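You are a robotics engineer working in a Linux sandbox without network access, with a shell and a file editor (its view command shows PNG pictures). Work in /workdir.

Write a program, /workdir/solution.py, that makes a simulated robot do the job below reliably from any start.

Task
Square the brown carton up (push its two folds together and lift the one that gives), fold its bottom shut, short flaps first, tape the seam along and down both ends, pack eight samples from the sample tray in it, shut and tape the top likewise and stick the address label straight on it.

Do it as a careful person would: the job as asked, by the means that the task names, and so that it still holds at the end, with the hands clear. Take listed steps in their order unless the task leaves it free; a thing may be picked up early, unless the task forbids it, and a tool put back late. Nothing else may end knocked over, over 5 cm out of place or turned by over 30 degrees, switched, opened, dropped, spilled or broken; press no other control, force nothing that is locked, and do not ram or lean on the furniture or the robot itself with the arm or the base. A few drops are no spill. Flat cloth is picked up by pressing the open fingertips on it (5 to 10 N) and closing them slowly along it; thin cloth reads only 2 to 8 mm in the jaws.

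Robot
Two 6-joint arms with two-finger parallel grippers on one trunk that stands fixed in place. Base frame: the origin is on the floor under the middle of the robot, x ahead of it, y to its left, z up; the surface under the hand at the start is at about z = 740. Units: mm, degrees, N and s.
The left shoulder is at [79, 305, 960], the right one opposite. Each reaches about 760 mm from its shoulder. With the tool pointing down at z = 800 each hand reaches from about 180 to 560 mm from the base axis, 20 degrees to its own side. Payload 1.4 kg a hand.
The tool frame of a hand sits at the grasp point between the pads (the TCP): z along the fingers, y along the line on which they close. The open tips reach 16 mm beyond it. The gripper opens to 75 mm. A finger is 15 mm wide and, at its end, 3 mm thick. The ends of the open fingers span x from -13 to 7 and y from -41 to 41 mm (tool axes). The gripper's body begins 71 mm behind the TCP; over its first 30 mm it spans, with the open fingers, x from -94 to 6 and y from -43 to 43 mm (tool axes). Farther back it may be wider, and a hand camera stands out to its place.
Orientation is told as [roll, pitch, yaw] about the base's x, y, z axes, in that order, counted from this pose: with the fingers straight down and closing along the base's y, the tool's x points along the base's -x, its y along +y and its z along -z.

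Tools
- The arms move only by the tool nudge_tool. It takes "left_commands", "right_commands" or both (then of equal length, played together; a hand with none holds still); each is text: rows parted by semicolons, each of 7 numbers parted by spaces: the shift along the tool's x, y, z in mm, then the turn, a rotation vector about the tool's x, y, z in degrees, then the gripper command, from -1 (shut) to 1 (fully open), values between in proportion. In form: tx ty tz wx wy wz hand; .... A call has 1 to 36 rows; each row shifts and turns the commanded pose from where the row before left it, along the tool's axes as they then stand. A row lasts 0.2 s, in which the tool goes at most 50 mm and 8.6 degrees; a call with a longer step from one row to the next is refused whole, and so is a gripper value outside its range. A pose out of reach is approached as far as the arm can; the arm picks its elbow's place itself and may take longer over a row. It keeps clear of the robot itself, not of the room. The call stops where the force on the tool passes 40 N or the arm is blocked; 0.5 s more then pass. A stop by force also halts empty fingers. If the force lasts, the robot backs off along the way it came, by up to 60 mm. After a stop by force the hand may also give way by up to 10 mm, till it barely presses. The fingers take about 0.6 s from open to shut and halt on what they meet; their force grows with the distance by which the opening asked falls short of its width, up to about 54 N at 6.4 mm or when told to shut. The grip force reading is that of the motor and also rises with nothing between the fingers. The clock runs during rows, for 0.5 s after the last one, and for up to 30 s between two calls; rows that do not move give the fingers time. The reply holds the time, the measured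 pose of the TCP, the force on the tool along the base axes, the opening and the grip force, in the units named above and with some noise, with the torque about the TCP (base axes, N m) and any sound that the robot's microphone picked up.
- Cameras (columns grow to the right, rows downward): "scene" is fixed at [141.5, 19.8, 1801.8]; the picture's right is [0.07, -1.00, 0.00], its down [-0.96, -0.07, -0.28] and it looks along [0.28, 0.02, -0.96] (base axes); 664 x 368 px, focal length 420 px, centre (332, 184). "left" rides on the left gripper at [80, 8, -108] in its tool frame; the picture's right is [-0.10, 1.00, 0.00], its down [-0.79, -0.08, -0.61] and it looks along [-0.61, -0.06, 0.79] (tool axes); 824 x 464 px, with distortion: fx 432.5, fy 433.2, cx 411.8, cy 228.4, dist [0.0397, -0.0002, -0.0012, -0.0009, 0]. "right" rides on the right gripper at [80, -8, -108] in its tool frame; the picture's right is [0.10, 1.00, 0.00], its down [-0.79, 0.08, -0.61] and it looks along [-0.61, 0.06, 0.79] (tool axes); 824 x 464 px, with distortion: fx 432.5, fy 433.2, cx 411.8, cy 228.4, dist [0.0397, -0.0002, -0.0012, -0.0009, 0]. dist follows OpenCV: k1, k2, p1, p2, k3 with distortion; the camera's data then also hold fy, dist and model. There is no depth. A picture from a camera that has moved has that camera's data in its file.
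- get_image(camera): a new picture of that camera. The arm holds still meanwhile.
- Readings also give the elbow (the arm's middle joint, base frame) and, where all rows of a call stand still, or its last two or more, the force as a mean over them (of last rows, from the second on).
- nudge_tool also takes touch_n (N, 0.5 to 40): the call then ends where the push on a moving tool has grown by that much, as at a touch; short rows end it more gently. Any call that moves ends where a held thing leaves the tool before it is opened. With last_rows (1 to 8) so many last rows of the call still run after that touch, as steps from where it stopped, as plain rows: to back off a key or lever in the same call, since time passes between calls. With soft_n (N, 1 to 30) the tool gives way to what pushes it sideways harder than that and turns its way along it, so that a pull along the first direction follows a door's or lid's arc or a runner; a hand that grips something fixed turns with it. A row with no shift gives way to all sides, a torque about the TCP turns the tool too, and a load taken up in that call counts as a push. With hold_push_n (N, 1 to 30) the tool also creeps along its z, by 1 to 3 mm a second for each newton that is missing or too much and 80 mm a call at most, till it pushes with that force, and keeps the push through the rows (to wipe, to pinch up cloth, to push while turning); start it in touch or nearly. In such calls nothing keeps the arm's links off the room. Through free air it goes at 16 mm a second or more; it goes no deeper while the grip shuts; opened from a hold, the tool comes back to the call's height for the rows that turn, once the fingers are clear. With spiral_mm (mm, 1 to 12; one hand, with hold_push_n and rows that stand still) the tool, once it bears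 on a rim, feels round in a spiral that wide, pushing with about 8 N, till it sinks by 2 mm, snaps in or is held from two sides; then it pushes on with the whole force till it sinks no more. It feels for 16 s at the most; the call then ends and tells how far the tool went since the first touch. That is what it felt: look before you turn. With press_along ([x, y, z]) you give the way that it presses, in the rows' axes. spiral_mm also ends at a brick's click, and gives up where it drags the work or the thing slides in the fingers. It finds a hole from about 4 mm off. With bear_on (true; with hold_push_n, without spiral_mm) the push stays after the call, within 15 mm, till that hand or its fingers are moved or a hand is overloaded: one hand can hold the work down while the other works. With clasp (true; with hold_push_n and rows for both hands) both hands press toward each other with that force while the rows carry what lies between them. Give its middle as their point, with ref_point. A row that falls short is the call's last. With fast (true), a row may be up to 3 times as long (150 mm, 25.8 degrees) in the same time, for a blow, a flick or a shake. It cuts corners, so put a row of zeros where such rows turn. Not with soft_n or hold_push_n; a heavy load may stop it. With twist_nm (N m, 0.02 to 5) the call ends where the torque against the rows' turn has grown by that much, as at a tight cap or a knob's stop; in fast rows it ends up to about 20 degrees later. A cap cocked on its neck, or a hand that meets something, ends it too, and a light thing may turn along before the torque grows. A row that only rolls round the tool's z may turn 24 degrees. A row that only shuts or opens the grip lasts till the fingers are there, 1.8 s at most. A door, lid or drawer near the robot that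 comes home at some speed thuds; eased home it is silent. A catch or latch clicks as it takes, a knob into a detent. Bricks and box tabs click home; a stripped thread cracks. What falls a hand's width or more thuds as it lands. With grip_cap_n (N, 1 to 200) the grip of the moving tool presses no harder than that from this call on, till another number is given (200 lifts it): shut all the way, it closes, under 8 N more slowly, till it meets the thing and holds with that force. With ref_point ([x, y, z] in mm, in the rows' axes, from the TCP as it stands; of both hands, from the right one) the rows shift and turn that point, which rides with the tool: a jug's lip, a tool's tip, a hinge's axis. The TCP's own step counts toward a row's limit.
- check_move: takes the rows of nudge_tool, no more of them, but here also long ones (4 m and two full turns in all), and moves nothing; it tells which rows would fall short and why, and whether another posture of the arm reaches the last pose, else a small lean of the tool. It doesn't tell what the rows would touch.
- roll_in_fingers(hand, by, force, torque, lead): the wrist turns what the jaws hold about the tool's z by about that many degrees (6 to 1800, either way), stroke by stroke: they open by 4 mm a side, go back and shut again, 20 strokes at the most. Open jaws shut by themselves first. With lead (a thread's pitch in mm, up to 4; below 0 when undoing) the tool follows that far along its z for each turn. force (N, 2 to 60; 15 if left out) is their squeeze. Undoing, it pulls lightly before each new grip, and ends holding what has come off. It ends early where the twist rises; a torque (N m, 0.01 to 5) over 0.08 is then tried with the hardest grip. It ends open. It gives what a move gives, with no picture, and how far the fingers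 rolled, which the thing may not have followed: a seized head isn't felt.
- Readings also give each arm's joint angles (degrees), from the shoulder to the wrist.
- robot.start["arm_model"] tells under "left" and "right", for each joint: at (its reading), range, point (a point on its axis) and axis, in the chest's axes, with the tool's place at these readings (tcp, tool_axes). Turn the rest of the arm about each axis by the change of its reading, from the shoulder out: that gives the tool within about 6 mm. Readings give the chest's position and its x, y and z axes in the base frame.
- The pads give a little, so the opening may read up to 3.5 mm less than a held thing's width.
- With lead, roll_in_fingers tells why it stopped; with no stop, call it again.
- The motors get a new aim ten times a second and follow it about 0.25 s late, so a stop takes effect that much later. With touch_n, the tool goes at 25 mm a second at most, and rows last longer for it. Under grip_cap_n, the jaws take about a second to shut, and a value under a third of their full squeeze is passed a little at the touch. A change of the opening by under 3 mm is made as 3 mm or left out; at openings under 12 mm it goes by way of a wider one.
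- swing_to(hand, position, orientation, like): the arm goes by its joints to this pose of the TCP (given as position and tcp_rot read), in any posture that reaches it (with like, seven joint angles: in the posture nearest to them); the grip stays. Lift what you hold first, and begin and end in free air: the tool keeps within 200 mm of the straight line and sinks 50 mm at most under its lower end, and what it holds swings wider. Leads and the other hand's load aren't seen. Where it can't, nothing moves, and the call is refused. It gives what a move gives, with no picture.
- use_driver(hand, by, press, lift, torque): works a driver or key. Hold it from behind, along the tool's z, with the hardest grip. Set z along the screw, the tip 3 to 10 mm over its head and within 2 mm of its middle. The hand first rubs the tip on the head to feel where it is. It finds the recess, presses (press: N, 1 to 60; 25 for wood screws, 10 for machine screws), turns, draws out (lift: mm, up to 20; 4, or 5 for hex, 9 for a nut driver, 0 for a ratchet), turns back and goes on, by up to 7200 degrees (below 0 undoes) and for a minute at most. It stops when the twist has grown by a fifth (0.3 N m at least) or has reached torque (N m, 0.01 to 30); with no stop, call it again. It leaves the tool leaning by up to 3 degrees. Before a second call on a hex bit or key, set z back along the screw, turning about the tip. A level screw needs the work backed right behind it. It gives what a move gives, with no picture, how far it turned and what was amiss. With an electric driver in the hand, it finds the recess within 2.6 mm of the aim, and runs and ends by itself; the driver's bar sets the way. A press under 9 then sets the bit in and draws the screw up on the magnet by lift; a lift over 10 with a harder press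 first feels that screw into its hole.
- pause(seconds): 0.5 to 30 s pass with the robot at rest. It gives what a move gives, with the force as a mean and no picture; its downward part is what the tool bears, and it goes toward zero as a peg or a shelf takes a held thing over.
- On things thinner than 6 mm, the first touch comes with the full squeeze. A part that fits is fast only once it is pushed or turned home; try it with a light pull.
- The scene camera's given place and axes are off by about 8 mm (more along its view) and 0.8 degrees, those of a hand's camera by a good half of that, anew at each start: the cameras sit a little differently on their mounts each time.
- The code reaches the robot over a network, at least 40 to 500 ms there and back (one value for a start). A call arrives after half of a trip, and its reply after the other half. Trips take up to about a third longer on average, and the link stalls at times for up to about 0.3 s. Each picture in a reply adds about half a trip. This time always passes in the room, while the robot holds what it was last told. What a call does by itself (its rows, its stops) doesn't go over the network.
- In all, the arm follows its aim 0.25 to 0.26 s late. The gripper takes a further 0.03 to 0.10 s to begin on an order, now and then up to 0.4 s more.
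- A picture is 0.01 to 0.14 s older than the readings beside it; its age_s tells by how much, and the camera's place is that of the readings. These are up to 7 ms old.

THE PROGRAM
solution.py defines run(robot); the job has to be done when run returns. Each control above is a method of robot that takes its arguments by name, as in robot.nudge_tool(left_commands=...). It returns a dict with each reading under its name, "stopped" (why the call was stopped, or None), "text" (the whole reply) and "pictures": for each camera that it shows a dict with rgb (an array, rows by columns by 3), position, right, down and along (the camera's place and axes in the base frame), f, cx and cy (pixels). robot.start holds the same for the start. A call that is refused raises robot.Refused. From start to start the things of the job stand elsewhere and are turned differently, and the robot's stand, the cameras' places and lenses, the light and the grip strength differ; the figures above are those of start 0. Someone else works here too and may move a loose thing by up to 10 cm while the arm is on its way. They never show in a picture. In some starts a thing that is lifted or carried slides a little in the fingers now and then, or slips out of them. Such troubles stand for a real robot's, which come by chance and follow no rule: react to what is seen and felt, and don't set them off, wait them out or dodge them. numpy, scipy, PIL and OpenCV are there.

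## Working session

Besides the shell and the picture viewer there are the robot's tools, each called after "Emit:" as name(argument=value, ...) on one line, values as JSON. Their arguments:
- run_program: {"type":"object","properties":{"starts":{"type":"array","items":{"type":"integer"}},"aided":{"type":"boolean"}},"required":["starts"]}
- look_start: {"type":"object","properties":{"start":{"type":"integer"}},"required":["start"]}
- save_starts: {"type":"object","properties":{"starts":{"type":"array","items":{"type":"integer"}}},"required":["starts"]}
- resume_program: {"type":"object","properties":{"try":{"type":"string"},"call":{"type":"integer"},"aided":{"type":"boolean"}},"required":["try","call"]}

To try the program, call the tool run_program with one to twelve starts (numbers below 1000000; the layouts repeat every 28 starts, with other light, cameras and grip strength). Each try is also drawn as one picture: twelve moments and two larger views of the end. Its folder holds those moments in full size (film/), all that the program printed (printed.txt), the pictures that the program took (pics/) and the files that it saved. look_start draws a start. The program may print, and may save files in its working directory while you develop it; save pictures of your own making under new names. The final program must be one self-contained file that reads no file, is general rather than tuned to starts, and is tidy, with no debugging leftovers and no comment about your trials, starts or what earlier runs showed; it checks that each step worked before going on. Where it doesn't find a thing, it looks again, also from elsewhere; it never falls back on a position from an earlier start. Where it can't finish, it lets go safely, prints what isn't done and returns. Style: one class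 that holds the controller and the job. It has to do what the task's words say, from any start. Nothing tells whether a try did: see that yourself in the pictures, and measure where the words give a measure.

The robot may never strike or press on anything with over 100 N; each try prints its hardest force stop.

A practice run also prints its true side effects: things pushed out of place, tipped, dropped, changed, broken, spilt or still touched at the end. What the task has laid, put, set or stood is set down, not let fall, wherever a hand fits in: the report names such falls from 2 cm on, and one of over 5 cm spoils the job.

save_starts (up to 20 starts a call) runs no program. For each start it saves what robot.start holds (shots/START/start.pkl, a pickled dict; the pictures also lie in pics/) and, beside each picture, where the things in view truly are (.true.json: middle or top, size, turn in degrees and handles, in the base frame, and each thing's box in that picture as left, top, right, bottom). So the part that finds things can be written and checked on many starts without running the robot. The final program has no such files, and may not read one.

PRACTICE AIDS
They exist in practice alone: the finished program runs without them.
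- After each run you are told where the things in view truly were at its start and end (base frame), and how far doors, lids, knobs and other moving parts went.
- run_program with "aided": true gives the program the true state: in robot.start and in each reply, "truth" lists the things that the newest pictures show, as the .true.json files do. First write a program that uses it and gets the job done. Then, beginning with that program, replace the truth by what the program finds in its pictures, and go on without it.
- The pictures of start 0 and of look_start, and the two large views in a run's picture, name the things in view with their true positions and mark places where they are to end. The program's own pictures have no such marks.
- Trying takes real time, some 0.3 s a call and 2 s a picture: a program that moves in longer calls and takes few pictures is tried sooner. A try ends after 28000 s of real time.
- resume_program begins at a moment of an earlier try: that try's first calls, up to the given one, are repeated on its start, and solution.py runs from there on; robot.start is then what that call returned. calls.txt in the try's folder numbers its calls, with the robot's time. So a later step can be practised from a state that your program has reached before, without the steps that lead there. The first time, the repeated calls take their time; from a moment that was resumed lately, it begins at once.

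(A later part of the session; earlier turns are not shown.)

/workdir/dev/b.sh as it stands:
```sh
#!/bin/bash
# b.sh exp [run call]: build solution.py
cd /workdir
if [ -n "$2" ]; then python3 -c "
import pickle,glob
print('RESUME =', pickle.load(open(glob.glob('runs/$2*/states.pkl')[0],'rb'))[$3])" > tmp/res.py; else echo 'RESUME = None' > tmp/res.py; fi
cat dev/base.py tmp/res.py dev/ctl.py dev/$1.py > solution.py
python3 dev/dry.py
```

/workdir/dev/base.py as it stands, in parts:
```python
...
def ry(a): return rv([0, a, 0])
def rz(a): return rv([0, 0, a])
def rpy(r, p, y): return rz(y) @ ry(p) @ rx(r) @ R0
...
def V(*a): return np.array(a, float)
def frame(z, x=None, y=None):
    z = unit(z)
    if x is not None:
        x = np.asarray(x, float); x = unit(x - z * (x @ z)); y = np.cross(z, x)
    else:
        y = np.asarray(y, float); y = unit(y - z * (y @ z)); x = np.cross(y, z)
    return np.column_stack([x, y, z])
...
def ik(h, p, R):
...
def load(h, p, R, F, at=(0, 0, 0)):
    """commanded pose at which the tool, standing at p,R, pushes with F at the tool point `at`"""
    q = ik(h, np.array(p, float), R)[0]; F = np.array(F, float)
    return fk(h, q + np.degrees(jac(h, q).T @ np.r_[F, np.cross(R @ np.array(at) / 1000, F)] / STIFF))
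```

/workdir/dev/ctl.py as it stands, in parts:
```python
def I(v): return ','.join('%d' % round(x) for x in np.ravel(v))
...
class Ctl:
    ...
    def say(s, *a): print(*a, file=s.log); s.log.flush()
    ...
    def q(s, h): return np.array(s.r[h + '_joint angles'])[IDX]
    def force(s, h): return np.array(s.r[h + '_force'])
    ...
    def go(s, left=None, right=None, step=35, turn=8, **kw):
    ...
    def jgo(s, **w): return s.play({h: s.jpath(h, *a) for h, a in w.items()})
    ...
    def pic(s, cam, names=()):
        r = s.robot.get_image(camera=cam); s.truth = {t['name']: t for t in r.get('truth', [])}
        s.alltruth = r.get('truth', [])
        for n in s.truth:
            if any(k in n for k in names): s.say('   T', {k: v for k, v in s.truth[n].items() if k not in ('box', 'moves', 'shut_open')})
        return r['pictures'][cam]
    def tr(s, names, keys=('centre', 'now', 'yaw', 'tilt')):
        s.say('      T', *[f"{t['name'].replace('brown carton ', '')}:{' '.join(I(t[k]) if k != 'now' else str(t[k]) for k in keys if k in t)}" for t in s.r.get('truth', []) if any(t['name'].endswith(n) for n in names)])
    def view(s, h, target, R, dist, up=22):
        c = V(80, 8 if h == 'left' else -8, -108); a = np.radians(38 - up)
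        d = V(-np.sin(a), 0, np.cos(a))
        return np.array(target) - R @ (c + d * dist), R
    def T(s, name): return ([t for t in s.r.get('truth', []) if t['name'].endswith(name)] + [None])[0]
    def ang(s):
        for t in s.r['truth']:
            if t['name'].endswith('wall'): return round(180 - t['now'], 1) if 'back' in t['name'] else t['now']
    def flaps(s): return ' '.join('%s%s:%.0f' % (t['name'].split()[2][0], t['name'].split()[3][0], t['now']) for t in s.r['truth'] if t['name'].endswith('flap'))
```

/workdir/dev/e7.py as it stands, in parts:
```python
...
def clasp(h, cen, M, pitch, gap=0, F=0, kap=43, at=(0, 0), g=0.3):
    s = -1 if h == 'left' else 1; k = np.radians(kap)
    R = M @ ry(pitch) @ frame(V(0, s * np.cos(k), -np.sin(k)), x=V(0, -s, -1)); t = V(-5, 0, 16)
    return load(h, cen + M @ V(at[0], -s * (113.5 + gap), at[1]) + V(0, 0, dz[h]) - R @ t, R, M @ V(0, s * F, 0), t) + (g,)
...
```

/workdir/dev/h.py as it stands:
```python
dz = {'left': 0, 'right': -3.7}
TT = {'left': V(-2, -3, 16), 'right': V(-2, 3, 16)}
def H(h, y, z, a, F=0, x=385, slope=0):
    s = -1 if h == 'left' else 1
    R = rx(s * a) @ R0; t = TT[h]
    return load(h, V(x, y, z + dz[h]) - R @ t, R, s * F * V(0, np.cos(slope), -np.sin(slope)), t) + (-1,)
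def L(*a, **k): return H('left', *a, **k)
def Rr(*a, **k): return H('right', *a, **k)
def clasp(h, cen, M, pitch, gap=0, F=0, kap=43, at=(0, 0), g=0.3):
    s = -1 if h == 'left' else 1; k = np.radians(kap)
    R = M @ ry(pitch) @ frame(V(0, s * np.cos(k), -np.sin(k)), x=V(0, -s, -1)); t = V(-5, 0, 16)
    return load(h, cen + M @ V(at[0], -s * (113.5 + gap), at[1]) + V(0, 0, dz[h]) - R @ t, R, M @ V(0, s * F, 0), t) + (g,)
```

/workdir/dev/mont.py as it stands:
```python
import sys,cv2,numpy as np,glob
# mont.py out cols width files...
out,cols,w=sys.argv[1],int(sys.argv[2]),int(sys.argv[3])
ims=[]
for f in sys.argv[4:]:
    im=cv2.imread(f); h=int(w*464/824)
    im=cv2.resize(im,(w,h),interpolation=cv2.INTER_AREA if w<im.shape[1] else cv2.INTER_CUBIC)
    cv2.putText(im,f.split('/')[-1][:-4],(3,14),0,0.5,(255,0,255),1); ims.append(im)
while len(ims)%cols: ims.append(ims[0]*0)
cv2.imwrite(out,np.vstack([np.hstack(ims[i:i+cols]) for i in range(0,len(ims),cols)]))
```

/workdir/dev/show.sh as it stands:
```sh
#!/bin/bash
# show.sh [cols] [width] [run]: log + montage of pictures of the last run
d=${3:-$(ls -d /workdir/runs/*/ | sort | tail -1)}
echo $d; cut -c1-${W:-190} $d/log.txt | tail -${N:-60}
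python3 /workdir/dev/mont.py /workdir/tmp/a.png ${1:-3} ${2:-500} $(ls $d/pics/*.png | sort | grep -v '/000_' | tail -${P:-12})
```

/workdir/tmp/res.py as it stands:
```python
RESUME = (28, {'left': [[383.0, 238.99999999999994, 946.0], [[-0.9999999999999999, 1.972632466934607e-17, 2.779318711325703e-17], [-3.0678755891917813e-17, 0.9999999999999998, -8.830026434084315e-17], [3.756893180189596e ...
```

```bash
cd /workdir && (cat dev/h.py; cat <<'EOF'
def run(robot):
    c = Ctl(robot)
    def both(W, **kw): return c.go(**{h: [clasp(h, *w, at=(0, 12)) for w in W] for h in ('left', 'right')}, **kw)
    def st(): c.say(c.ang(), c.flaps()); c.tr(['carton', 'wall'])
    cen = V(396, -85, 818); E = np.eye(3); c.quiet = True
    c.jgo(**{h: clasp(h, cen + V(0, 0, 130), E, -20, 25) for h in ('left', 'right')})
    both([(cen, E, -20, 15)]); c.pic('scene')
    both([(cen, E, -20, 0, 7)], step=8); st()
    cen = V(480, -60, 818); p = -76
    both([(cen, E, -20, 0, 7), (cen, E, -20, 15), (cen, E, p, 15)], step=15); c.quiet = False
    both([(cen, E, p, 0, 7)], step=8); st()
    both([(cen + V(0, 0, 15), E, p, 0, 7)] + [(V(480 - a, -60 + a * 0.3, 750 + 130 * np.sin(np.radians(a)) + 78 * np.cos(np.radians(a))), ry(a), p, 0, 7) for a in range(10, 91, 10)], step=15, turn=5); c.pic('scene'); st()
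    both([(V(390, -33, 868), ry(90), p, 0, 7)], step=4); st()
    both([(V(390, -33, 868), ry(90), p, 20, 0)], step=8); st()
    c.pic('right'); c.pic('left'); c.pic('scene', ['carton'])
EOF
) > dev/e7.py; dev/b.sh e7 020 28
```

```text
DRY FAIL RuntimeError('UNREACH left 16/17 [473.   83.6 831.8] [  80.3  -10.2 -136.1] [ 24.7  49.2 143.1 -92.   67.1 -83.7] -4.0') [178]
```

```bash
cd /workdir && python3 - <<'EOF'
exec(open('dev/base.py').read()); exec(open('dev/h.py').read())
E=np.eye(3)
for kap in (43,25):
  for z in (820,870):
    print('kap',kap,'z',z)
    for y in (0,-80):
        o=[]
        for x in (300,350,400,450,500,550):
            ok=[p for p in range(-130,100,2) if min(ik(h,*clasp(h,V(x,y,z),E,p,g,0,kap)[:2])[1] for h in('left','right') for g in(-15,15))>4]
            o.append('%d:[%s]'%(x,I([min(ok),max(ok)]) if ok else ''))
        print('  y',y,*o)
EOF
```

```text
kap 43 z 820Traceback (most recent call last):
  File "<stdin>", line 10, in <module>
NameError: name 'I' is not defined
```

```bash
cd /workdir && echo "def I(v): return ','.join('%d' % round(x) for x in np.ravel(v))" >> dev/base.py && python3 - <<'EOF'
exec(open('dev/base.py').read()); exec(open('dev/h.py').read())
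E=np.eye(3)
for kap in (43,20):
  for z in (820,870):
    print('kap',kap,'z',z)
    for y in (0,-80):
        o=[]
        for x in (300,350,400,450,500,550):
            ok=[p for p in range(-130,100,2) if min(ik(h,*clasp(h,V(x,y,z),E,p,g,0,kap)[:2])[1] for h in('left','right') for g in(-15,15))>4]
            o.append('%d:[%s]'%(x,I([min(ok),max(ok)]) if ok else ''))
        print('  y',y,*o)
EOF
```

```text
kap 43 z 820
  y 0 300:[-18,54] 350:[-30,46] 400:[-46,38] 450:[-64,28] 500:[-70,20] 550:[-76,8]
  y -80 300:[-18,46] 350:[-30,38] 400:[-46,30] 450:[-66,22] 500:[-70,14] 550:[-76,6]
kap 43 z 870
  y 0 300:[-24,48] 350:[-36,40] 400:[-50,32] 450:[-70,24] 500:[-76,16] 550:[-82,6]
  y -80 300:[-26,36] 350:[-36,30] 400:[-48,24] 450:[-72,18] 500:[-76,10] 550:[-82,2]
kap 20 z 820
  y 0 300:[-12,64] 350:[-36,54] 400:[-56,44] 450:[-66,36] 500:[-74,26] 550:[-82,14]
  y -80 300:[30,44] 350:[24,32] 400:[18,24] 450:[10,16] 500:[-74,8] 550:[-84,-2]
kap 20 z 870
  y 0 300:[-16,56] 350:[-38,48] 400:[-66,40] 450:[-72,32] 500:[-80,22] 550:[-88,12]
  y -80 300:[30,30] 350:[] 400:[] 450:[10,10] 500:[-80,2] 550:[-88,-6]
```

```bash
cd /workdir; sed -i 's/p = -76/p = -68/' dev/e7.py; dev/b.sh e7 020 28
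```

```text
dry ok
```

Emit:
resume_program(try="020_start25", call=28, aided=true)

```text
start 25: the program ran to its end; ended at 74 s after 13 calls; force stops 0; side effects: none; picture: runs/024_start25/film.png
truly, at the start (base frame, mm): brown carton middle [400.0, -1.0, 742.0], turned -90.0 degrees; sample middle [501.0, 221.0, 768.0], turned 72.0 degrees; brown carton inside top [350.0, -1.0, 818.0], turned -90.0 degrees; sample middle [457.0, 327.0, 768.0], turned 68.0 degrees; sample middle [383.0, 354.0, 768.0], turned 82.0 degrees; sample middle [575.0, 195.0, 768.0], turned 58.0 degrees; sample middle [355.0, 275.0, 768.0], turned 75.0 degrees; sample middle [428.0, 248.0, 768.0], turned 61.0 degrees; sample middle [530.0, 300.0, 768.0], turned 79.0 degrees; sample middle [603.0, 274.0, 768.0], turned 65.0 degrees; address label middle [435.0, -514.0, 820.0], turned -90.0 degrees; brown carton front bottom flap middle [306.0, -1.0, 742.0], turned to 0.0 degrees (shut 90.0, open 0.0); brown carton left bottom flap middle [310.0, 34.0, 748.0], turned to 0.0 degrees (shut 90.0, open 0.0); brown carton back bottom flap middle [306.0, -151.0, 751.0], turned to 0.0 degrees (shut 90.0, open 0.0); brown carton left wall middle [400.0, 34.0, 748.0], turned to 2.0 degrees (shut 90.0, open 0.0); sample tray middle [479.0, 274.0, 746.0], turned 70.0 degrees
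truly, at the end (base frame, mm): brown carton middle [334.0, -32.0, 871.0], turned -83.0 degrees; brown carton inside top [410.0, -23.0, 921.0], turned -83.0 degrees; sample middle [575.0, 195.0, 768.0], turned 58.0 degrees; sample middle [355.0, 275.0, 768.0], turned 75.0 degrees; sample middle [428.0, 248.0, 768.0], turned 61.0 degrees; sample middle [603.0, 274.0, 768.0], turned 65.0 degrees; address label middle [435.0, -514.0, 820.0], turned -90.0 degrees; brown carton left wall middle [397.0, 81.0, 871.0], turned to 84.0 degrees (shut 90.0, open 0.0); brown carton right wall middle [424.0, -141.0, 871.0], turned to 84.0 degrees (shut 90.0, open 0.0); brown carton left bottom flap middle [397.0, 80.0, 961.0], turned to 1.5 degrees (shut 90.0, open 0.0); brown carton right bottom flap middle [424.0, -140.0, 961.0], turned to 1.4 degrees (shut 90.0, open 0.0); brown carton left top flap middle [397.0, 80.0, 782.0], turned to 1.3 degrees (shut 90.0, open 0.0); brown carton right top flap middle [424.0, -141.0, 782.0], turned to -0.0 degrees (shut 90.0, open 0.0); brown carton back wall middle [487.0, -28.0, 871.0], turned to 96.0 degrees (shut 90.0, open 0.0); brown carton front bottom flap middle [334.0, -32.0, 965.0], turned to 0.2 degrees (shut 90.0, open 0.0); brown carton back bottom flap middle [487.0, -28.0, 965.0], turned to 0.1 degrees (shut 90.0, open 0.0)
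truly, parts that move: brown carton front bottom flap turns from 90 (shut) to 0 (open) degrees: 0 at the start, 0 to 0.2 on the way, 0.2 at the end; brown carton left bottom flap turns from 90 (shut) to 0 (open) degrees: 0 at the start, 0 to 12.7 on the way, 1.5 at the end; brown carton back bottom flap turns from 90 (shut) to 0 (open) degrees: 0 at the start, 0 to 0.1 on the way, 0.1 at the end; brown carton left wall turns from 90 (shut) to 0 (open) degrees: 2 at the start, 2 to 89 on the way, 84 at the end; brown carton back wall turns from 90 (shut) to 0 (open) degrees: 97.5 at the start, 96 to 97.5 on the way, 96 at the end; brown carton right wall turns from 90 (shut) to 0 (open) degrees: 82.5 at the start, 82.5 to 89 on the way, 84 at the end; brown carton right bottom flap turns from 90 (shut) to 0 (open) degrees: -0 at the start, -0 to 11 on the way, 1.4 at the end; brown carton back top flap turns from 90 (shut) to 0 (open) degrees: 0 at the start, 0 to 0 on the way, 0 at the end
```

```bash
cd /workdir && N=40 dev/show.sh 3 550
```

```text
/workdir/runs/024_start25/
85.8 rb:1 lb:0 lt:1 rt:-0
      T brown carton:402,-76,742 -89 0 left wall:400,30,819 85.8 right wall:404,-193,818 85.8
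#34 l 471,68,834 75,-16,-136 e 7,16,-5 1,0,4 F -2,17,0 w49 
#34 r 472,-186,832 -76,-16,136 e 8,-13,-1 -1,0,-4 F -1,-16,3 w49 
89.0 rt:-0 lt:1 lb:11 rb:11
      T brown carton:454,-56,742 -90 0 left wall:454,54,819 89.0 right wall:453,-169,819 89.0
#35 l 405,94,890 -31,-44,-68 e -2,13,-5 4,0,0 F -3,12,-1 w49 
#35 r 409,-161,883 30,-44,69 e 1,-15,-8 -4,-1,1 F -3,-12,-1 w49 
87.3 rt:-0 lt:1 lb:13
      T brown carton:319,-30,911 -89 90 left wall:394,80,910 87.3 right wall:397,-144,913 87.3
#37 l 405,94,879 -31,-44,-68 e -2,13,-4 4,1,0 F -1,11,1 w49 
#37 r 407,-161,872 30,-44,69 e 0,-14,-7 -4,-1,1 F 0,-12,0 w49 
87.6 rt:-0 lt:1 lb:13
      T brown carton:318,-30,900 -89 90 left wall:394,80,899 87.6 right wall:396,-144,902 87.6
#38 l 405,115,875 -31,-43,-68 e 0,-1,1 0,0,0 F 1,0,0 w49 
#38 r 406,-180,871 31,-43,68 e 1,2,0 0,0,0 F 1,0,0 w48 
84.0 lb:2 rb:1 lt:1
      T brown carton:334,-32,871 -83 90 left wall:397,81,871 84.0 right wall:424,-141,871 84.0
   T {'name': 'brown carton', 'centre': [334.0, -32.0, 871.0], 'size': [220.0, 111.0, 4.0], 'yaw': -83.0, 'tilt': 90, 'foot_top_z': [816.0, 927.0]}
   T {'name': 'brown carton inside', 'top': [410.0, -23.0, 921.0], 'size': [208.0, 138.0], 'yaw': -83.0}
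   T {'name': 'brown carton left wall', 'centre': [397.0, 81.0, 871.0], 'axis': [0.0, 0.0, 1.0], 'pivot': [472.0, 81.0, 871.0], 'now': 84.0}
   T {'name': 'brown carton right wall', 'centre': [424.0, -141.0, 871.0], 'axis': [0.0, 0.0, 1.0], 'pivot': [349.0, -141.0, 871.0], 'now': 84.0}
   T {'name': 'brown carton left bottom flap', 'centre': [397.0, 80.0, 961.0], 'handles': [[421.0, 80.0, 991.0]], 'axis': [1.0, 0.02, 0.0], 'pivot': [397.0, 81.0, 923.0], 'now': 1.5}
   T {'name': 'brown carton right bottom flap', 'centre': [424.0, -140.0, 961.0], 'handles': [[400.0, -140.0, 991.0]], 'axis': [-1.0, -0.02, 0.0], 'pivot': [424.0, -141.0, 923.0], 'now': 1.4
   T {'name': 'brown carton left top flap', 'centre': [397.0, 80.0, 782.0], 'handles': [[397.0, 79.0, 752.0]], 'axis': [-1.0, -0.02, 0.0], 'pivot': [397.0, 81.0, 820.0], 'now': 1.3}
   T {'name': 'brown carton right top flap', 'centre': [424.0, -141.0, 782.0], 'handles': [[424.0, -141.0, 752.0]], 'axis': [1.0, 0.02, 0.0], 'pivot': [424.0, -141.0, 820.0], 'now': -0.0}
   T {'name': 'brown carton back wall', 'centre': [487.0, -28.0, 871.0], 'axis': [0.0, 0.0, 1.0], 'pivot': [499.0, -138.0, 871.0], 'now': 96.0}
   T {'name': 'brown carton front bottom flap', 'centre': [334.0, -32.0, 965.0], 'handles': [[329.0, 3.0, 995.0]], 'axis': [-0.13, 0.99, 0.0], 'pivot': [334.0, -32.0, 927.0], 'now': 0.2}
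   T {'name': 'brown carton back bottom flap', 'centre': [487.0, -28.0, 965.0], 'handles': [[492.0, -64.0, 995.0]], 'axis': [0.13, -0.99, 0.0], 'pivot': [487.0, -28.0, 927.0], 'now': 0.1}
```

View /workdir/tmp/a.png

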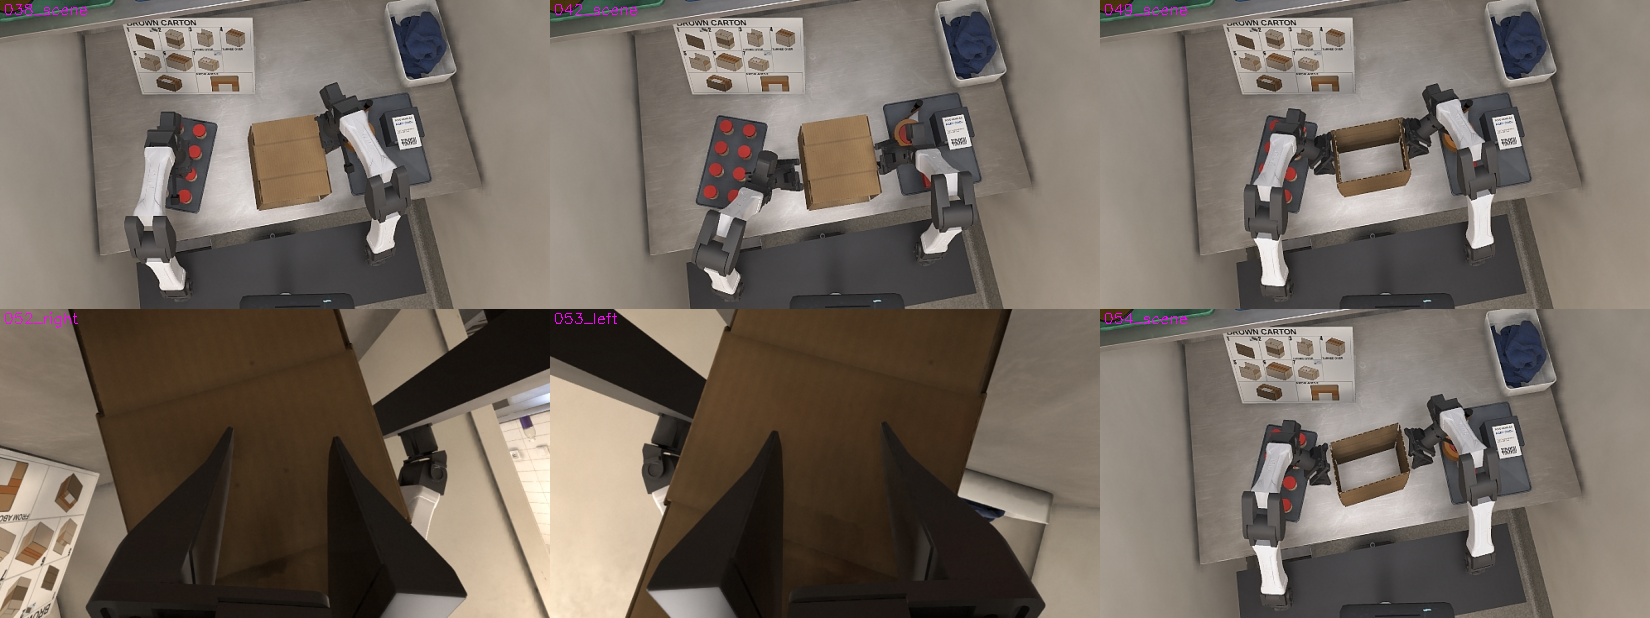

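```bash
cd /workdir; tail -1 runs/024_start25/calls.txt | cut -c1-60
(cat dev/h.py; cat <<'EOF'
def run(robot):
    c = Ctl(robot); c.quiet = True
    HG = {'left': V(399, 79, 923), 'right': V(422, -139, 923 - 3.7)}
    def P(h, a, r=52, off=4, lean=38):
        s = -1 if h == 'left' else 1; k = np.radians(lean); a = np.radians(a)
        R = ry(-5) @ frame(V(0, s * np.sin(k), -np.cos(k)), x=V(0, -s, -1))
        return (HG[h] + V(0, s * (r * np.sin(a) - off * np.cos(a)), r * np.cos(a) + off * np.sin(a)) - R @ V(-3, 0, 16), R, -1)
    def both(A, **k): return c.go(**{h: [P(h, a, **k) for a in A] for h in HG}, step=8)
    both([-25]); c.pic('scene'); c.quiet = False
    for top in (45, 90, 115, 140):
        both(np.linspace(-5, top, 10)); c.say(top, c.flaps(), c.ang()); c.quiet = True
        if top in (90, 140): c.pic('scene'); c.pic('left')
        both(np.linspace(top, -5, 10)); c.say('  rel', c.flaps(), c.ang()); c.quiet = False
    c.r = c.robot.pause(seconds=10); c.say('  10s', c.flaps(), c.ang()); c.tr(['wall'])
    c.pic('scene'); c.pic('right')
EOF
) > dev/e7.py; dev/b.sh e7 024 41
```

```text
41 73.6 s get_image
dry ok
```

Emit:
resume_program(try="024_start25", call=41, aided=true)

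```text
start 25: the program ran to its end; ended at 123 s after 17 calls; force stops 0; side effects: none; picture: runs/025_start25/film.png
truly, at the start (base frame, mm): brown carton middle [400.0, -1.0, 742.0], turned -90.0 degrees; sample middle [501.0, 221.0, 768.0], turned 72.0 degrees; brown carton inside top [350.0, -1.0, 818.0], turned -90.0 degrees; sample middle [457.0, 327.0, 768.0], turned 68.0 degrees; sample middle [383.0, 354.0, 768.0], turned 82.0 degrees; sample middle [575.0, 195.0, 768.0], turned 58.0 degrees; sample middle [355.0, 275.0, 768.0], turned 75.0 degrees; sample middle [428.0, 248.0, 768.0], turned 61.0 degrees; sample middle [530.0, 300.0, 768.0], turned 79.0 degrees; sample middle [603.0, 274.0, 768.0], turned 65.0 degrees; address label middle [435.0, -514.0, 820.0], turned -90.0 degrees; brown carton front bottom flap middle [306.0, -1.0, 742.0], turned to 0.0 degrees (shut 90.0, open 0.0); brown carton left bottom flap middle [310.0, 34.0, 748.0], turned to 0.0 degrees (shut 90.0, open 0.0); brown carton back bottom flap middle [306.0, -151.0, 751.0], turned to 0.0 degrees (shut 90.0, open 0.0); brown carton left wall middle [400.0, 34.0, 748.0], turned to 2.0 degrees (shut 90.0, open 0.0); sample tray middle [479.0, 274.0, 746.0], turned 70.0 degrees
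truly, at the end (base frame, mm): brown carton middle [336.0, -36.0, 871.0], turned -82.0 degrees; brown carton inside top [412.0, -26.0, 921.0], turned -82.0 degrees; sample middle [457.0, 327.0, 768.0], turned 68.0 degrees; sample middle [383.0, 354.0, 768.0], turned 82.0 degrees; sample middle [355.0, 275.0, 768.0], turned 75.0 degrees; sample middle [530.0, 300.0, 768.0], turned 79.0 degrees; sample middle [603.0, 274.0, 768.0], turned 65.0 degrees; address label middle [435.0, -514.0, 820.0], turned -90.0 degrees; brown carton right bottom flap middle [424.0, -104.0, 935.0], turned to 72.8 degrees (shut 90.0, open 0.0); brown carton left bottom flap middle [401.0, 45.0, 935.0], turned to 72.1 degrees (shut 90.0, open 0.0); brown carton right wall middle [427.0, -140.0, 871.0], turned to 87.4 degrees (shut 90.0, open 0.0); brown carton left wall middle [398.0, 81.0, 871.0], turned to 87.4 degrees (shut 90.0, open 0.0); brown carton front bottom flap middle [335.0, -37.0, 965.0], turned to -1.5 degrees (shut 90.0, open 0.0); brown carton back bottom flap middle [490.0, -22.0, 965.0], turned to -1.5 degrees (shut 90.0, open 0.0); brown carton back wall middle [489.0, -22.0, 871.0], turned to 92.6 degrees (shut 90.0, open 0.0); brown carton front top flap middle [336.0, -36.0, 778.0], turned to 0.7 degrees (shut 90.0, open 0.0)
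truly, parts that move: brown carton front bottom flap turns from 90 (shut) to 0 (open) degrees: 0 at the start, -1.5 to 0 on the way, -1.5 at the end; brown carton left bottom flap turns from 90 (shut) to 0 (open) degrees: 0 at the start, 0 to 134.1 on the way, 72.1 at the end; brown carton back bottom flap turns from 90 (shut) to 0 (open) degrees: 0 at the start, -1.5 to 0.1 on the way, -1.5 at the end; brown carton left wall turns from 90 (shut) to 0 (open) degrees: 2 at the start, 2 to 89 on the way, 87.4 at the end; brown carton back wall turns from 90 (shut) to 0 (open) degrees: 97.5 at the start, 92.5 to 97.5 on the way, 92.6 at the end; brown carton right wall turns from 90 (shut) to 0 (open) degrees: 82.5 at the start, 82.5 to 89 on the way, 87.4 at the end; brown carton right bottom flap turns from 90 (shut) to 0 (open) degrees: -0 at the start, -0 to 135.1 on the way, 72.8 at the end; brown carton back top flap turns from 90 (shut) to 0 (open) degrees: 0 at the start, 0 to 0 on the way, 0 at the end
```

```bash
cd /workdir && N=40 dev/show.sh 3 550
```

```text
/workdir/runs/025_start25/
#44 l 395,71,970 5,-34,-92 e -3,14,-3 3,1,1 F 0,6,4 w0 
#44 r 421,-129,968 -6,-35,93 e 0,-11,-2 -3,0,-1 F -2,-6,5 w0 
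45 lb:33 rb:33 fb:-1 83.8
  rel lb:14 rb:14 fb:-1 83.8
#46 l 403,44,941 8,-37,-95 e 5,5,3 1,-2,0 F 0,2,5 w0 
#46 r 422,-102,935 -7,-37,94 e 1,-3,1 -1,0,0 F 0,-2,4 w0 
90 rb:94 lb:91 fb:-2 87.5
  rel rb:49 lb:48 bb:-1 fb:-2 86.8
#50 l 403,36,922 8,-40,-96 e 4,-7,7 -2,-1,-1 F 0,-1,4 w0 
#50 r 424,-96,916 -7,-39,95 e 2,6,5 2,-1,0 F 0,1,5 w0 
115 lb:111 rb:113 fb:-2 bb:-2 87.4
  rel rb:58 lb:58 fb:-2 bb:-2 87.4
#52 l 401,46,903 8,-40,-96 e 3,-8,7 -2,-1,-1 F -1,-1,1 w0 
#52 r 423,-107,897 -7,-40,95 e 2,8,4 2,-1,1 F -2,2,2 w0 
140 lb:134 rb:135 fb:-2 87.5
  rel rb:73 lb:72 fb:-2 bb:-2 87.4
  10s rb:73 lb:72 fb:-2 bb:-2 87.4
      T right wall:427,-140,871 87.4 left wall:398,81,871 87.4
```

```bash
cd /workdir; cp dev/e7.py dev/e9.py; python3 - <<'EOF'
s=open('dev/e7.py').read()
s=s[:s.index("    both([-25])")]+'''    def both(A, **k): return c.go(**{h: [P(h, a, lean=np.interp(a, [110, 140, 175], [38, 25, 3]), **k) for a in A] for h in HG}, step=8, turn=3)
    c.pic('scene')
    for top, wait in ((140, 25), (140, 0), (155, 0), (170, 0), (182, 0)):
        both(np.linspace(50, top, 10)); c.say(top, c.flaps(), c.ang(), I(c.force('left')), I(c.force('right')))
        if wait: c.r = c.robot.pause(seconds=wait)
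        both(np.linspace(top, 50, 10)); c.say('  rel', c.flaps(), c.ang())
    c.tr(['wall']); c.pic('scene'); c.pic('right')
'''
open('dev/e7.py','w').write(s)
EOF
dev/b.sh e7 025 58
```

```text
dry ok
```

Emit:
resume_program(try="025_start25", call=58, aided=true)

```text
start 25: the program ran to its end; ended at 199 s after 14 calls; force stops 0; side effects: none; picture: runs/026_start25/film.png
truly, at the start (base frame, mm): brown carton middle [400.0, -1.0, 742.0], turned -90.0 degrees; sample middle [501.0, 221.0, 768.0], turned 72.0 degrees; brown carton inside top [350.0, -1.0, 818.0], turned -90.0 degrees; sample middle [457.0, 327.0, 768.0], turned 68.0 degrees; sample middle [383.0, 354.0, 768.0], turned 82.0 degrees; sample middle [575.0, 195.0, 768.0], turned 58.0 degrees; sample middle [355.0, 275.0, 768.0], turned 75.0 degrees; sample middle [428.0, 248.0, 768.0], turned 61.0 degrees; sample middle [530.0, 300.0, 768.0], turned 79.0 degrees; sample middle [603.0, 274.0, 768.0], turned 65.0 degrees; address label middle [435.0, -514.0, 820.0], turned -90.0 degrees; brown carton front bottom flap middle [306.0, -1.0, 742.0], turned to 0.0 degrees (shut 90.0, open 0.0); brown carton left bottom flap middle [310.0, 34.0, 748.0], turned to 0.0 degrees (shut 90.0, open 0.0); brown carton back bottom flap middle [306.0, -151.0, 751.0], turned to 0.0 degrees (shut 90.0, open 0.0); brown carton left wall middle [400.0, 34.0, 748.0], turned to 2.0 degrees (shut 90.0, open 0.0); sample tray middle [479.0, 274.0, 746.0], turned 70.0 degrees
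truly, at the end (base frame, mm): brown carton middle [337.0, -35.0, 871.0], turned -84.0 degrees; sample middle [501.0, 221.0, 768.0], turned 72.0 degrees; brown carton inside top [413.0, -26.0, 921.0], turned -84.0 degrees; sample middle [457.0, 327.0, 768.0], turned 68.0 degrees; sample middle [383.0, 354.0, 768.0], turned 82.0 degrees; sample middle [575.0, 195.0, 768.0], turned 58.0 degrees; sample middle [530.0, 300.0, 768.0], turned 79.0 degrees; sample middle [603.0, 274.0, 768.0], turned 65.0 degrees; address label middle [435.0, -514.0, 820.0], turned -90.0 degrees; brown carton right bottom flap middle [423.0, -104.0, 912.0], turned to 107.8 degrees (shut 90.0, open 0.0); brown carton left bottom flap middle [403.0, 45.0, 912.0], turned to 107.6 degrees (shut 90.0, open 0.0); brown carton right wall middle [426.0, -141.0, 871.0], turned to 87.3 degrees (shut 90.0, open 0.0); brown carton left wall middle [401.0, 82.0, 871.0], turned to 87.3 degrees (shut 90.0, open 0.0); brown carton front bottom flap middle [336.0, -35.0, 965.0], turned to -1.4 degrees (shut 90.0, open 0.0); brown carton back bottom flap middle [491.0, -24.0, 965.0], turned to -1.4 degrees (shut 90.0, open 0.0); brown carton back wall middle [490.0, -24.0, 871.0], turned to 92.7 degrees (shut 90.0, open 0.0)
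truly, parts that move: brown carton front bottom flap turns from 90 (shut) to 0 (open) degrees: 0 at the start, -1.5 to 0.2 on the way, -1.4 at the end; brown carton left bottom flap turns from 90 (shut) to 0 (open) degrees: 0 at the start, 0 to 171.6 on the way, 107.6 at the end; brown carton back bottom flap turns from 90 (shut) to 0 (open) degrees: 0 at the start, -1.5 to 0.1 on the way, -1.4 at the end; brown carton left wall turns from 90 (shut) to 0 (open) degrees: 2 at the start, 2 to 87.5 on the way, 87.3 at the end; brown carton right wall turns from 90 (shut) to 0 (open) degrees: 84 at the start, 83.8 to 87.5 on the way, 87.3 at the end; brown carton right bottom flap turns from 90 (shut) to 0 (open) degrees: 1.4 at the start, 1.4 to 172 on the way, 107.8 at the end; brown carton left top flap turns from 90 (shut) to 0 (open) degrees: 1.3 at the start, 1.2 to 1.3 on the way, 1.2 at the end; brown carton right top flap turns from 90 (shut) to 0 (open) degrees: -0 at the start, -0 to -0 on the way, -0 at the end
```

```bash
cd /workdir && N=40 dev/show.sh 3 550
```

```text
/workdir/runs/026_start25/
140 lb:134 rb:136 fb:-2 bb:-2 lt:1 87.5 -1,-1,1 0,2,2
  rel rb:82 lb:81 fb:-2 bb:-2 lt:1 87.4
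140 lb:136 rb:136 fb:-2 bb:-2 lt:1 87.4 -2,0,2 -2,0,1
  rel rb:82 lb:82 fb:-2 bb:-2 lt:1 87.4
155 lb:148 rb:150 lt:1 fb:-2 bb:-2 87.4 -2,0,1 -3,1,1
  rel rb:89 lb:86 fb:-2 bb:-2 lt:1 87.4
170 lb:163 rb:163 lt:1 fb:-2 bb:-2 87.4 -2,-1,1 -3,1,1
  rel rb:98 lb:98 fb:-2 bb:-2 lt:1 87.4
182 rb:172 lb:172 lt:1 fb:-2 bb:-2 86.7 -1,-2,0 -1,2,1
  rel rb:108 lb:108 fb:-1 bb:-1 lt:1 87.3
      T right wall:426,-141,871 87.3 left wall:401,82,871 87.3 back wall:490,-24,871 92.7
```

```bash
cd /workdir; cat >> dev/h.py <<'EOF'
GRIP, ROLLER = V(-93, -17, 0), V(125, -54, 0)
def gun(roller, head, om, gam=0, grip=GRIP):
    """tool pose for roller centre, heading of travel, handle elevation"""
    d = rz(head) @ V(1, 0, 0); u = V(0, 0, 1); o = np.radians(om)
    x = -(d * np.cos(o) + u * np.sin(o)); y = u * np.cos(o) - d * np.sin(o); G = np.column_stack([x, y, np.cross(x, y)])
    return roller + G @ (grip - ROLLER), G @ rpy(0, -gam, 0)
EOF
cat > tmp/s.py <<'EOF'
exec(open('dev/base.py').read()); exec(open('dev/h.py').read())
Ls=pickle.load(open('dev/layouts.pkl','rb'))
print(sorted({(round(T['address label']['centre'][0]/5)*5,round(T['address label']['centre'][1])) for T in Ls.values()}))
def path(c,head,top):
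    d=rz(head)@V(1,0,0)
    return [(c+d*s+V(0,0,top+z),head,om) for s,z,om in((-135,-55,85),(-127,8,82),(-105,14,70),(0,14,50),(110,14,35),(130,0,35),(130,-60,35),(135,-60,70))]
for c in ((400,0),(450,0),(450,-60),(450,-130),(350,0),(350,-80)):
  for gam in (0,15,30,45):
    m={hd:min(ik('right',*gun(*w,gam))[1] for top in(858,930) for w in path(V(*c,0),hd,top)) for hd in range(0,360,3)}
    b=max(m,key=m.get); print(c,gam,'best',b,round(m[b]),[h for h in m if m[h]>0][::max(1,len([h for h in m if m[h]>0])-1)])
EOF
python3 tmp/s.py
```

```text
[(385, -514), (385, -464), (385, -414), (385, -364), (425, -384), (435, -564), (435, -514), (435, -464), (435, -414), (435, -364), (485, -514), (485, -414), (485, -364), (535, -514), (535, -464), (535, -414), (535, -364)]
(400, 0) 0 best 66 -57 []
(400, 0) 15 best 183 -23 []
(400, 0) 30 best 180 -20 []
(400, 0) 45 best 177 -25 []
(450, 0) 0 best 69 -57 []
(450, 0) 15 best 183 -21 []
(450, 0) 30 best 174 -22 []
(450, 0) 45 best 168 -32 []
(450, -60) 0 best 54 -57 []
(450, -60) 15 best 174 -23 []
(450, -60) 30 best 171 -18 []
(450, -60) 45 best 165 -27 []
(450, -130) 0 best 48 -57 []
(450, -130) 15 best 162 -27 []
(450, -130) 30 best 162 -20 []
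(450, -130) 45 best 165 -25 []
(350, 0) 0 best 72 -57 []
(350, 0) 15 best 201 -26 []
(350, 0) 30 best 192 -21 []
(350, 0) 45 best 189 -27 []
(350, -80) 0 best 66 -57 []
(350, -80) 15 best 174 -29 []
(350, -80) 30 best 183 -27 []
(350, -80) 45 best 192 -43 []
```

```bash
cd /workdir && sed -i '/^for c in/,$d; /^print(sorted/d' tmp/s.py && cp tmp/s.py tmp/s0.py && cat >> tmp/s.py <<'EOF'
for gam,hd in((30,180),(30,200),(15,195)):
    print(gam,hd)
    for top in(858,930):
        for w in [path(V(400,0,0),hd,top)[i] for i in(0,1,4,6)]:
            p,R=gun(*w,gam); q,m=ik('right',p,R); print(' ',I(w[0]),w[2],'tcp',I(p),'q',I(q),round(m))
EOF
python3 tmp/s.py
```

```text
30 180
  535,0,803 85 tcp 553,0,1023 q 15,49,55,48,35,118 0
  527,0,866 82 tcp 533,0,1087 q 16,42,52,54,36,118 0
  290,0,872 35 tcp 133,0,1027 q 75,-48,166,-11,100,124 -6
  270,0,798 35 tcp 113,0,953 q 83,-25,181,-48,108,127 -18
  535,0,875 85 tcp 553,0,1095 q 15,56,25,71,35,118 0
  527,0,938 82 tcp 533,0,1159 q 16,54,14,80,36,118 -8
  290,0,944 35 tcp 133,0,1099 q 75,-50,150,7,100,124 -6
  270,0,870 35 tcp 113,0,1025 q 83,-50,167,-9,108,127 -9
30 200
  527,46,803 85 tcp 544,52,1023 q 20,72,14,90,30,90 -42
  519,43,866 82 tcp 525,46,1087 q 20,65,14,94,30,90 -42
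  297,-38,872 35 tcp 149,-91,1027 q 20,-54,162,17,30,90 1
  278,-44,798 35 tcp 130,-98,953 q 20,-57,180,2,30,90 -17
  527,46,875 85 tcp 544,52,1095 q 20,65,14,96,30,90 -61
  519,43,938 82 tcp 525,46,1159 q 20,59,14,100,30,90 -66
  297,-38,944 35 tcp 149,-91,1099 q 20,-53,146,32,30,90 17
  278,-44,870 35 tcp 130,-98,1025 q 20,-63,164,24,30,90 -1
15 195
  530,35,803 85 tcp 548,40,1023 q 18,75,14,75,16,101 -16
  523,33,866 82 tcp 529,35,1087 q 18,68,14,79,16,102 -14
  294,-28,872 35 tcp 142,-69,1027 q 27,-43,170,-17,26,106 -7
  274,-34,798 35 tcp 122,-74,953 q 29,-6,186,-72,28,107 -23
  530,35,875 85 tcp 548,40,1095 q 18,68,14,82,16,101 -31
  523,33,938 82 tcp 529,35,1159 q 18,61,14,86,16,102 -35
  294,-28,944 35 tcp 142,-69,1099 q 27,-49,155,4,26,106 8
  274,-34,870 35 tcp 122,-74,1025 q 29,-53,173,-11,28,107 -10
```

```bash
cd /workdir && (cat dev/h.py; cat <<'EOF'
def run(robot):
    c = Ctl(robot); gam = 20
    R = rpy(0, -gam, 0); p = V(332, -385, 772)
    def st(): c.tr(['gun'], ('centre', 'yaw', 'tilt', 'handles'))
    c.go(right=[(p + V(-20, 0, 150), R, 0.4)]); c.pic('right')
    c.go(right=[(p, R, 0.4)], step=15); c.go(right=[(p, R, -1)] * 5); st()
    c.go(right=[(p + V(0, 0, 40), R, -1)], step=10); st()
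    c.go(right=[(p + V(0, 0, 250), R, -1)], step=20); st()
    c.jgo(right=gun(V(480, -150, 830), 168, 60, gam)); st(); c.say(c.q('right'), c.r['right_torque'])
    c.jgo(left=(*c.view('left', (440, -150, 830), rpy(0, -40, -80), 330, 15), -1)); c.pic('left'); c.pic('right'); c.pic('scene')
EOF
) > dev/e7.py; dev/b.sh e7
```

```text
dry ok
```

Emit:
run_program(starts=[25], aided=true)

```text
start 25: the program ran to its end; ended at 22 s after 11 calls; force stops 0; side effects: fs gun is still touched; picture: runs/027_start25/film.png
truly, at the start (base frame, mm): brown carton middle [400.0, -1.0, 742.0], turned -90.0 degrees; sample middle [501.0, 221.0, 768.0], turned 72.0 degrees; brown carton inside top [350.0, -1.0, 818.0], turned -90.0 degrees; sample middle [457.0, 327.0, 768.0], turned 68.0 degrees; sample middle [383.0, 354.0, 768.0], turned 82.0 degrees; sample middle [575.0, 195.0, 768.0], turned 58.0 degrees; sample middle [355.0, 275.0, 768.0], turned 75.0 degrees; sample middle [428.0, 248.0, 768.0], turned 61.0 degrees; sample middle [530.0, 300.0, 768.0], turned 79.0 degrees; sample middle [603.0, 274.0, 768.0], turned 65.0 degrees; address label middle [435.0, -514.0, 820.0], turned -90.0 degrees; brown carton front bottom flap middle [306.0, -1.0, 742.0], turned to 0.0 degrees (shut 90.0, open 0.0); brown carton left bottom flap middle [310.0, 34.0, 748.0], turned to 0.0 degrees (shut 90.0, open 0.0); brown carton back bottom flap middle [306.0, -151.0, 751.0], turned to 0.0 degrees (shut 90.0, open 0.0); brown carton left wall middle [400.0, 34.0, 748.0], turned to 2.0 degrees (shut 90.0, open 0.0); sample tray middle [479.0, 274.0, 746.0], turned 70.0 degrees
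truly, at the end (base frame, mm): sample middle [501.0, 221.0, 768.0], turned 72.0 degrees; brown carton inside top [350.0, -1.0, 818.0], turned -90.0 degrees; sample middle [457.0, 327.0, 768.0], turned 68.0 degrees; sample middle [383.0, 354.0, 768.0], turned 82.0 degrees; sample middle [575.0, 195.0, 768.0], turned 58.0 degrees; sample middle [355.0, 275.0, 768.0], turned 75.0 degrees; sample middle [428.0, 248.0, 768.0], turned 61.0 degrees; sample middle [530.0, 300.0, 768.0], turned 79.0 degrees; sample middle [603.0, 274.0, 768.0], turned 65.0 degrees; address label middle [435.0, -514.0, 820.0], turned -90.0 degrees; red tape gun middle [459.0, -150.0, 957.0], turned -18.0 degrees; brown carton left wall middle [400.0, 34.0, 748.0], turned to 2.0 degrees (shut 90.0, open 0.0); brown carton left top flap middle [490.0, 34.0, 748.0], turned to 0.0 degrees (shut 90.0, open 0.0); brown carton left bottom flap middle [310.0, 34.0, 748.0], turned to 0.0 degrees (shut 90.0, open 0.0); brown carton front top flap middle [494.0, -1.0, 742.0], turned to 0.0 degrees (shut 90.0, open 0.0); brown carton front bottom flap middle [306.0, -1.0, 742.0], turned to 0.0 degrees (shut 90.0, open 0.0)
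truly, parts that move: brown carton front bottom flap turns from 90 (shut) to 0 (open) degrees: 0 at the start, 0 to 0 on the way, 0 at the end; brown carton left bottom flap turns from 90 (shut) to 0 (open) degrees: 0 at the start, 0 to 0 on the way, 0 at the end; brown carton back bottom flap turns from 90 (shut) to 0 (open) degrees: 0 at the start, 0 to 0 on the way, 0 at the end; brown carton left wall turns from 90 (shut) to 0 (open) degrees: 2 at the start, 2 to 2 on the way, 2 at the end; brown carton right bottom flap turns from 90 (shut) to 0 (open) degrees: -0 at the start, -0 to -0 on the way, -0 at the end; brown carton right wall turns from 90 (shut) to 0 (open) degrees: 2 at the start, 2 to 2 on the way, 2 at the end; brown carton back wall turns from 90 (shut) to 0 (open) degrees: 178 at the start, 178 to 178 on the way, 178 at the end; brown carton back top flap turns from 90 (shut) to 0 (open) degrees: 0 at the start, 0 to 0 on the way, 0 at the end
```

```bash
cd /workdir && N=40 dev/show.sh 2 700
```

```text
/workdir/runs/027_start25/
#1 r 310,-385,922 0,-19,0 e -2,0,0 0,1,0 F -1,1,-1 w53 
#3 r 332,-384,772 0,-20,0 e 0,1,0 0,0,0 F -1,0,1 w53 
#4 r 331,-385,771 0,-20,0 e -1,0,-1 0,0,0 F -2,0,1 w22 
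      T red tape gun:426,-367,774 0 0 332,-384,774
#5 r 320,-383,808 0,-17,0 e -12,2,-4 0,3,0 F 0,1,-6 w22 
      T red tape gun:413,-365,805 -1 3 319,-381,810
#6 r 322,-385,1019 0,-18,0 e -10,0,-3 0,2,0 F -2,1,-5 w22 
      T red tape gun:411,-366,1017 0 3 318,-382,1021
#7 r 405,-136,1026 52,56,-56 e 1,-2,-11 -1,4,-2 F 0,0,-2 w22 
      T red tape gun:459,-150,958 -18 88 406,-135,1035
[  1.6   0.3 132.9  -2.5  33.6 115.3] [0.02, 0.3, 0.0]
#8 l 402,12,948 0,-40,-80 e -2,2,0 0,0,0 F -1,0,0 w0 
```

View /workdir/tmp/a.png

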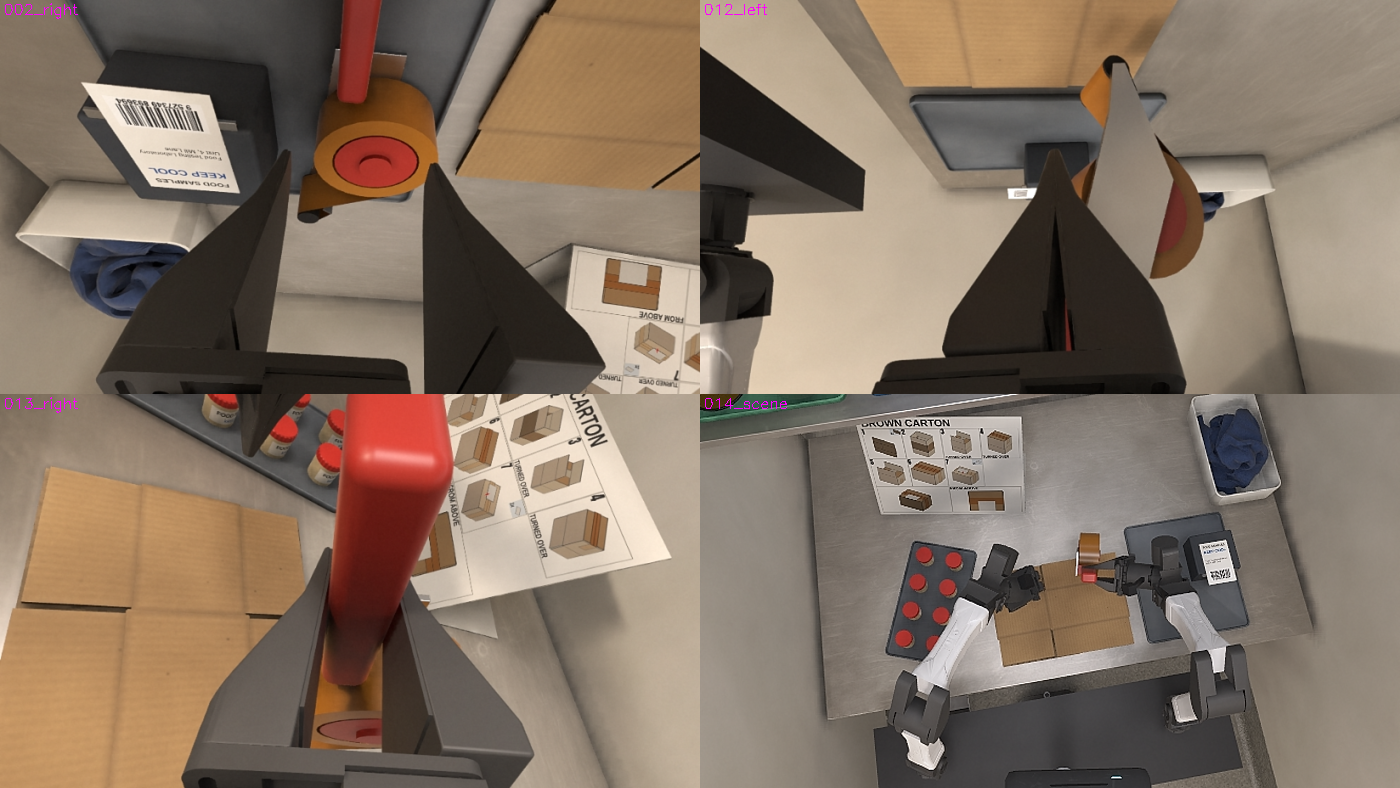

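```bash
cd /workdir; (cat dev/h.py; cat <<'EOF'
def run(robot):
    c = Ctl(robot); gam = 20; hd = 172
    def st(): c.tr(['gun', 'carton'], ('centre', 'yaw', 'tilt', 'handles'))
    def G(s, z, om): return gun(V(500, -110, z) + s * rz(hd)[:, 0], hd, om, gam)
    c.quiet = True; c.jgo(left=(*c.view('left', (450, -105, 775), rpy(0, -25, -85), 300, 16), 1)); c.quiet = False
    c.go(right=G(0, 785, 60)); c.pic('left'); st()
    c.go(right=G(0, 760, 60), step=4); c.pic('left'); st()
    c.go(right=G(50, 760, 60), step=5); c.pic('left'); st()
    c.go(right=G(100, 760, 60), step=5); c.pic('left'); st()
    c.go(right=G(100, 800, 60), step=5); c.pic('left'); st()
    c.go(right=G(100, 765, 95), step=5, turn=3); c.pic('left'); st()
    c.say([t for t in c.r['truth'] if 'tape' in t['name']])
EOF
) > dev/e7.py; dev/b.sh e7 027 11
```

```text
DRY FAIL RuntimeError('UNREACH right 3/10 [354.5 -89.5 967.3] [ 59.4  54.5 -44.1] [  9.    6.8 149.4 -32.2  32.  118.7] -0.7') [184]
```

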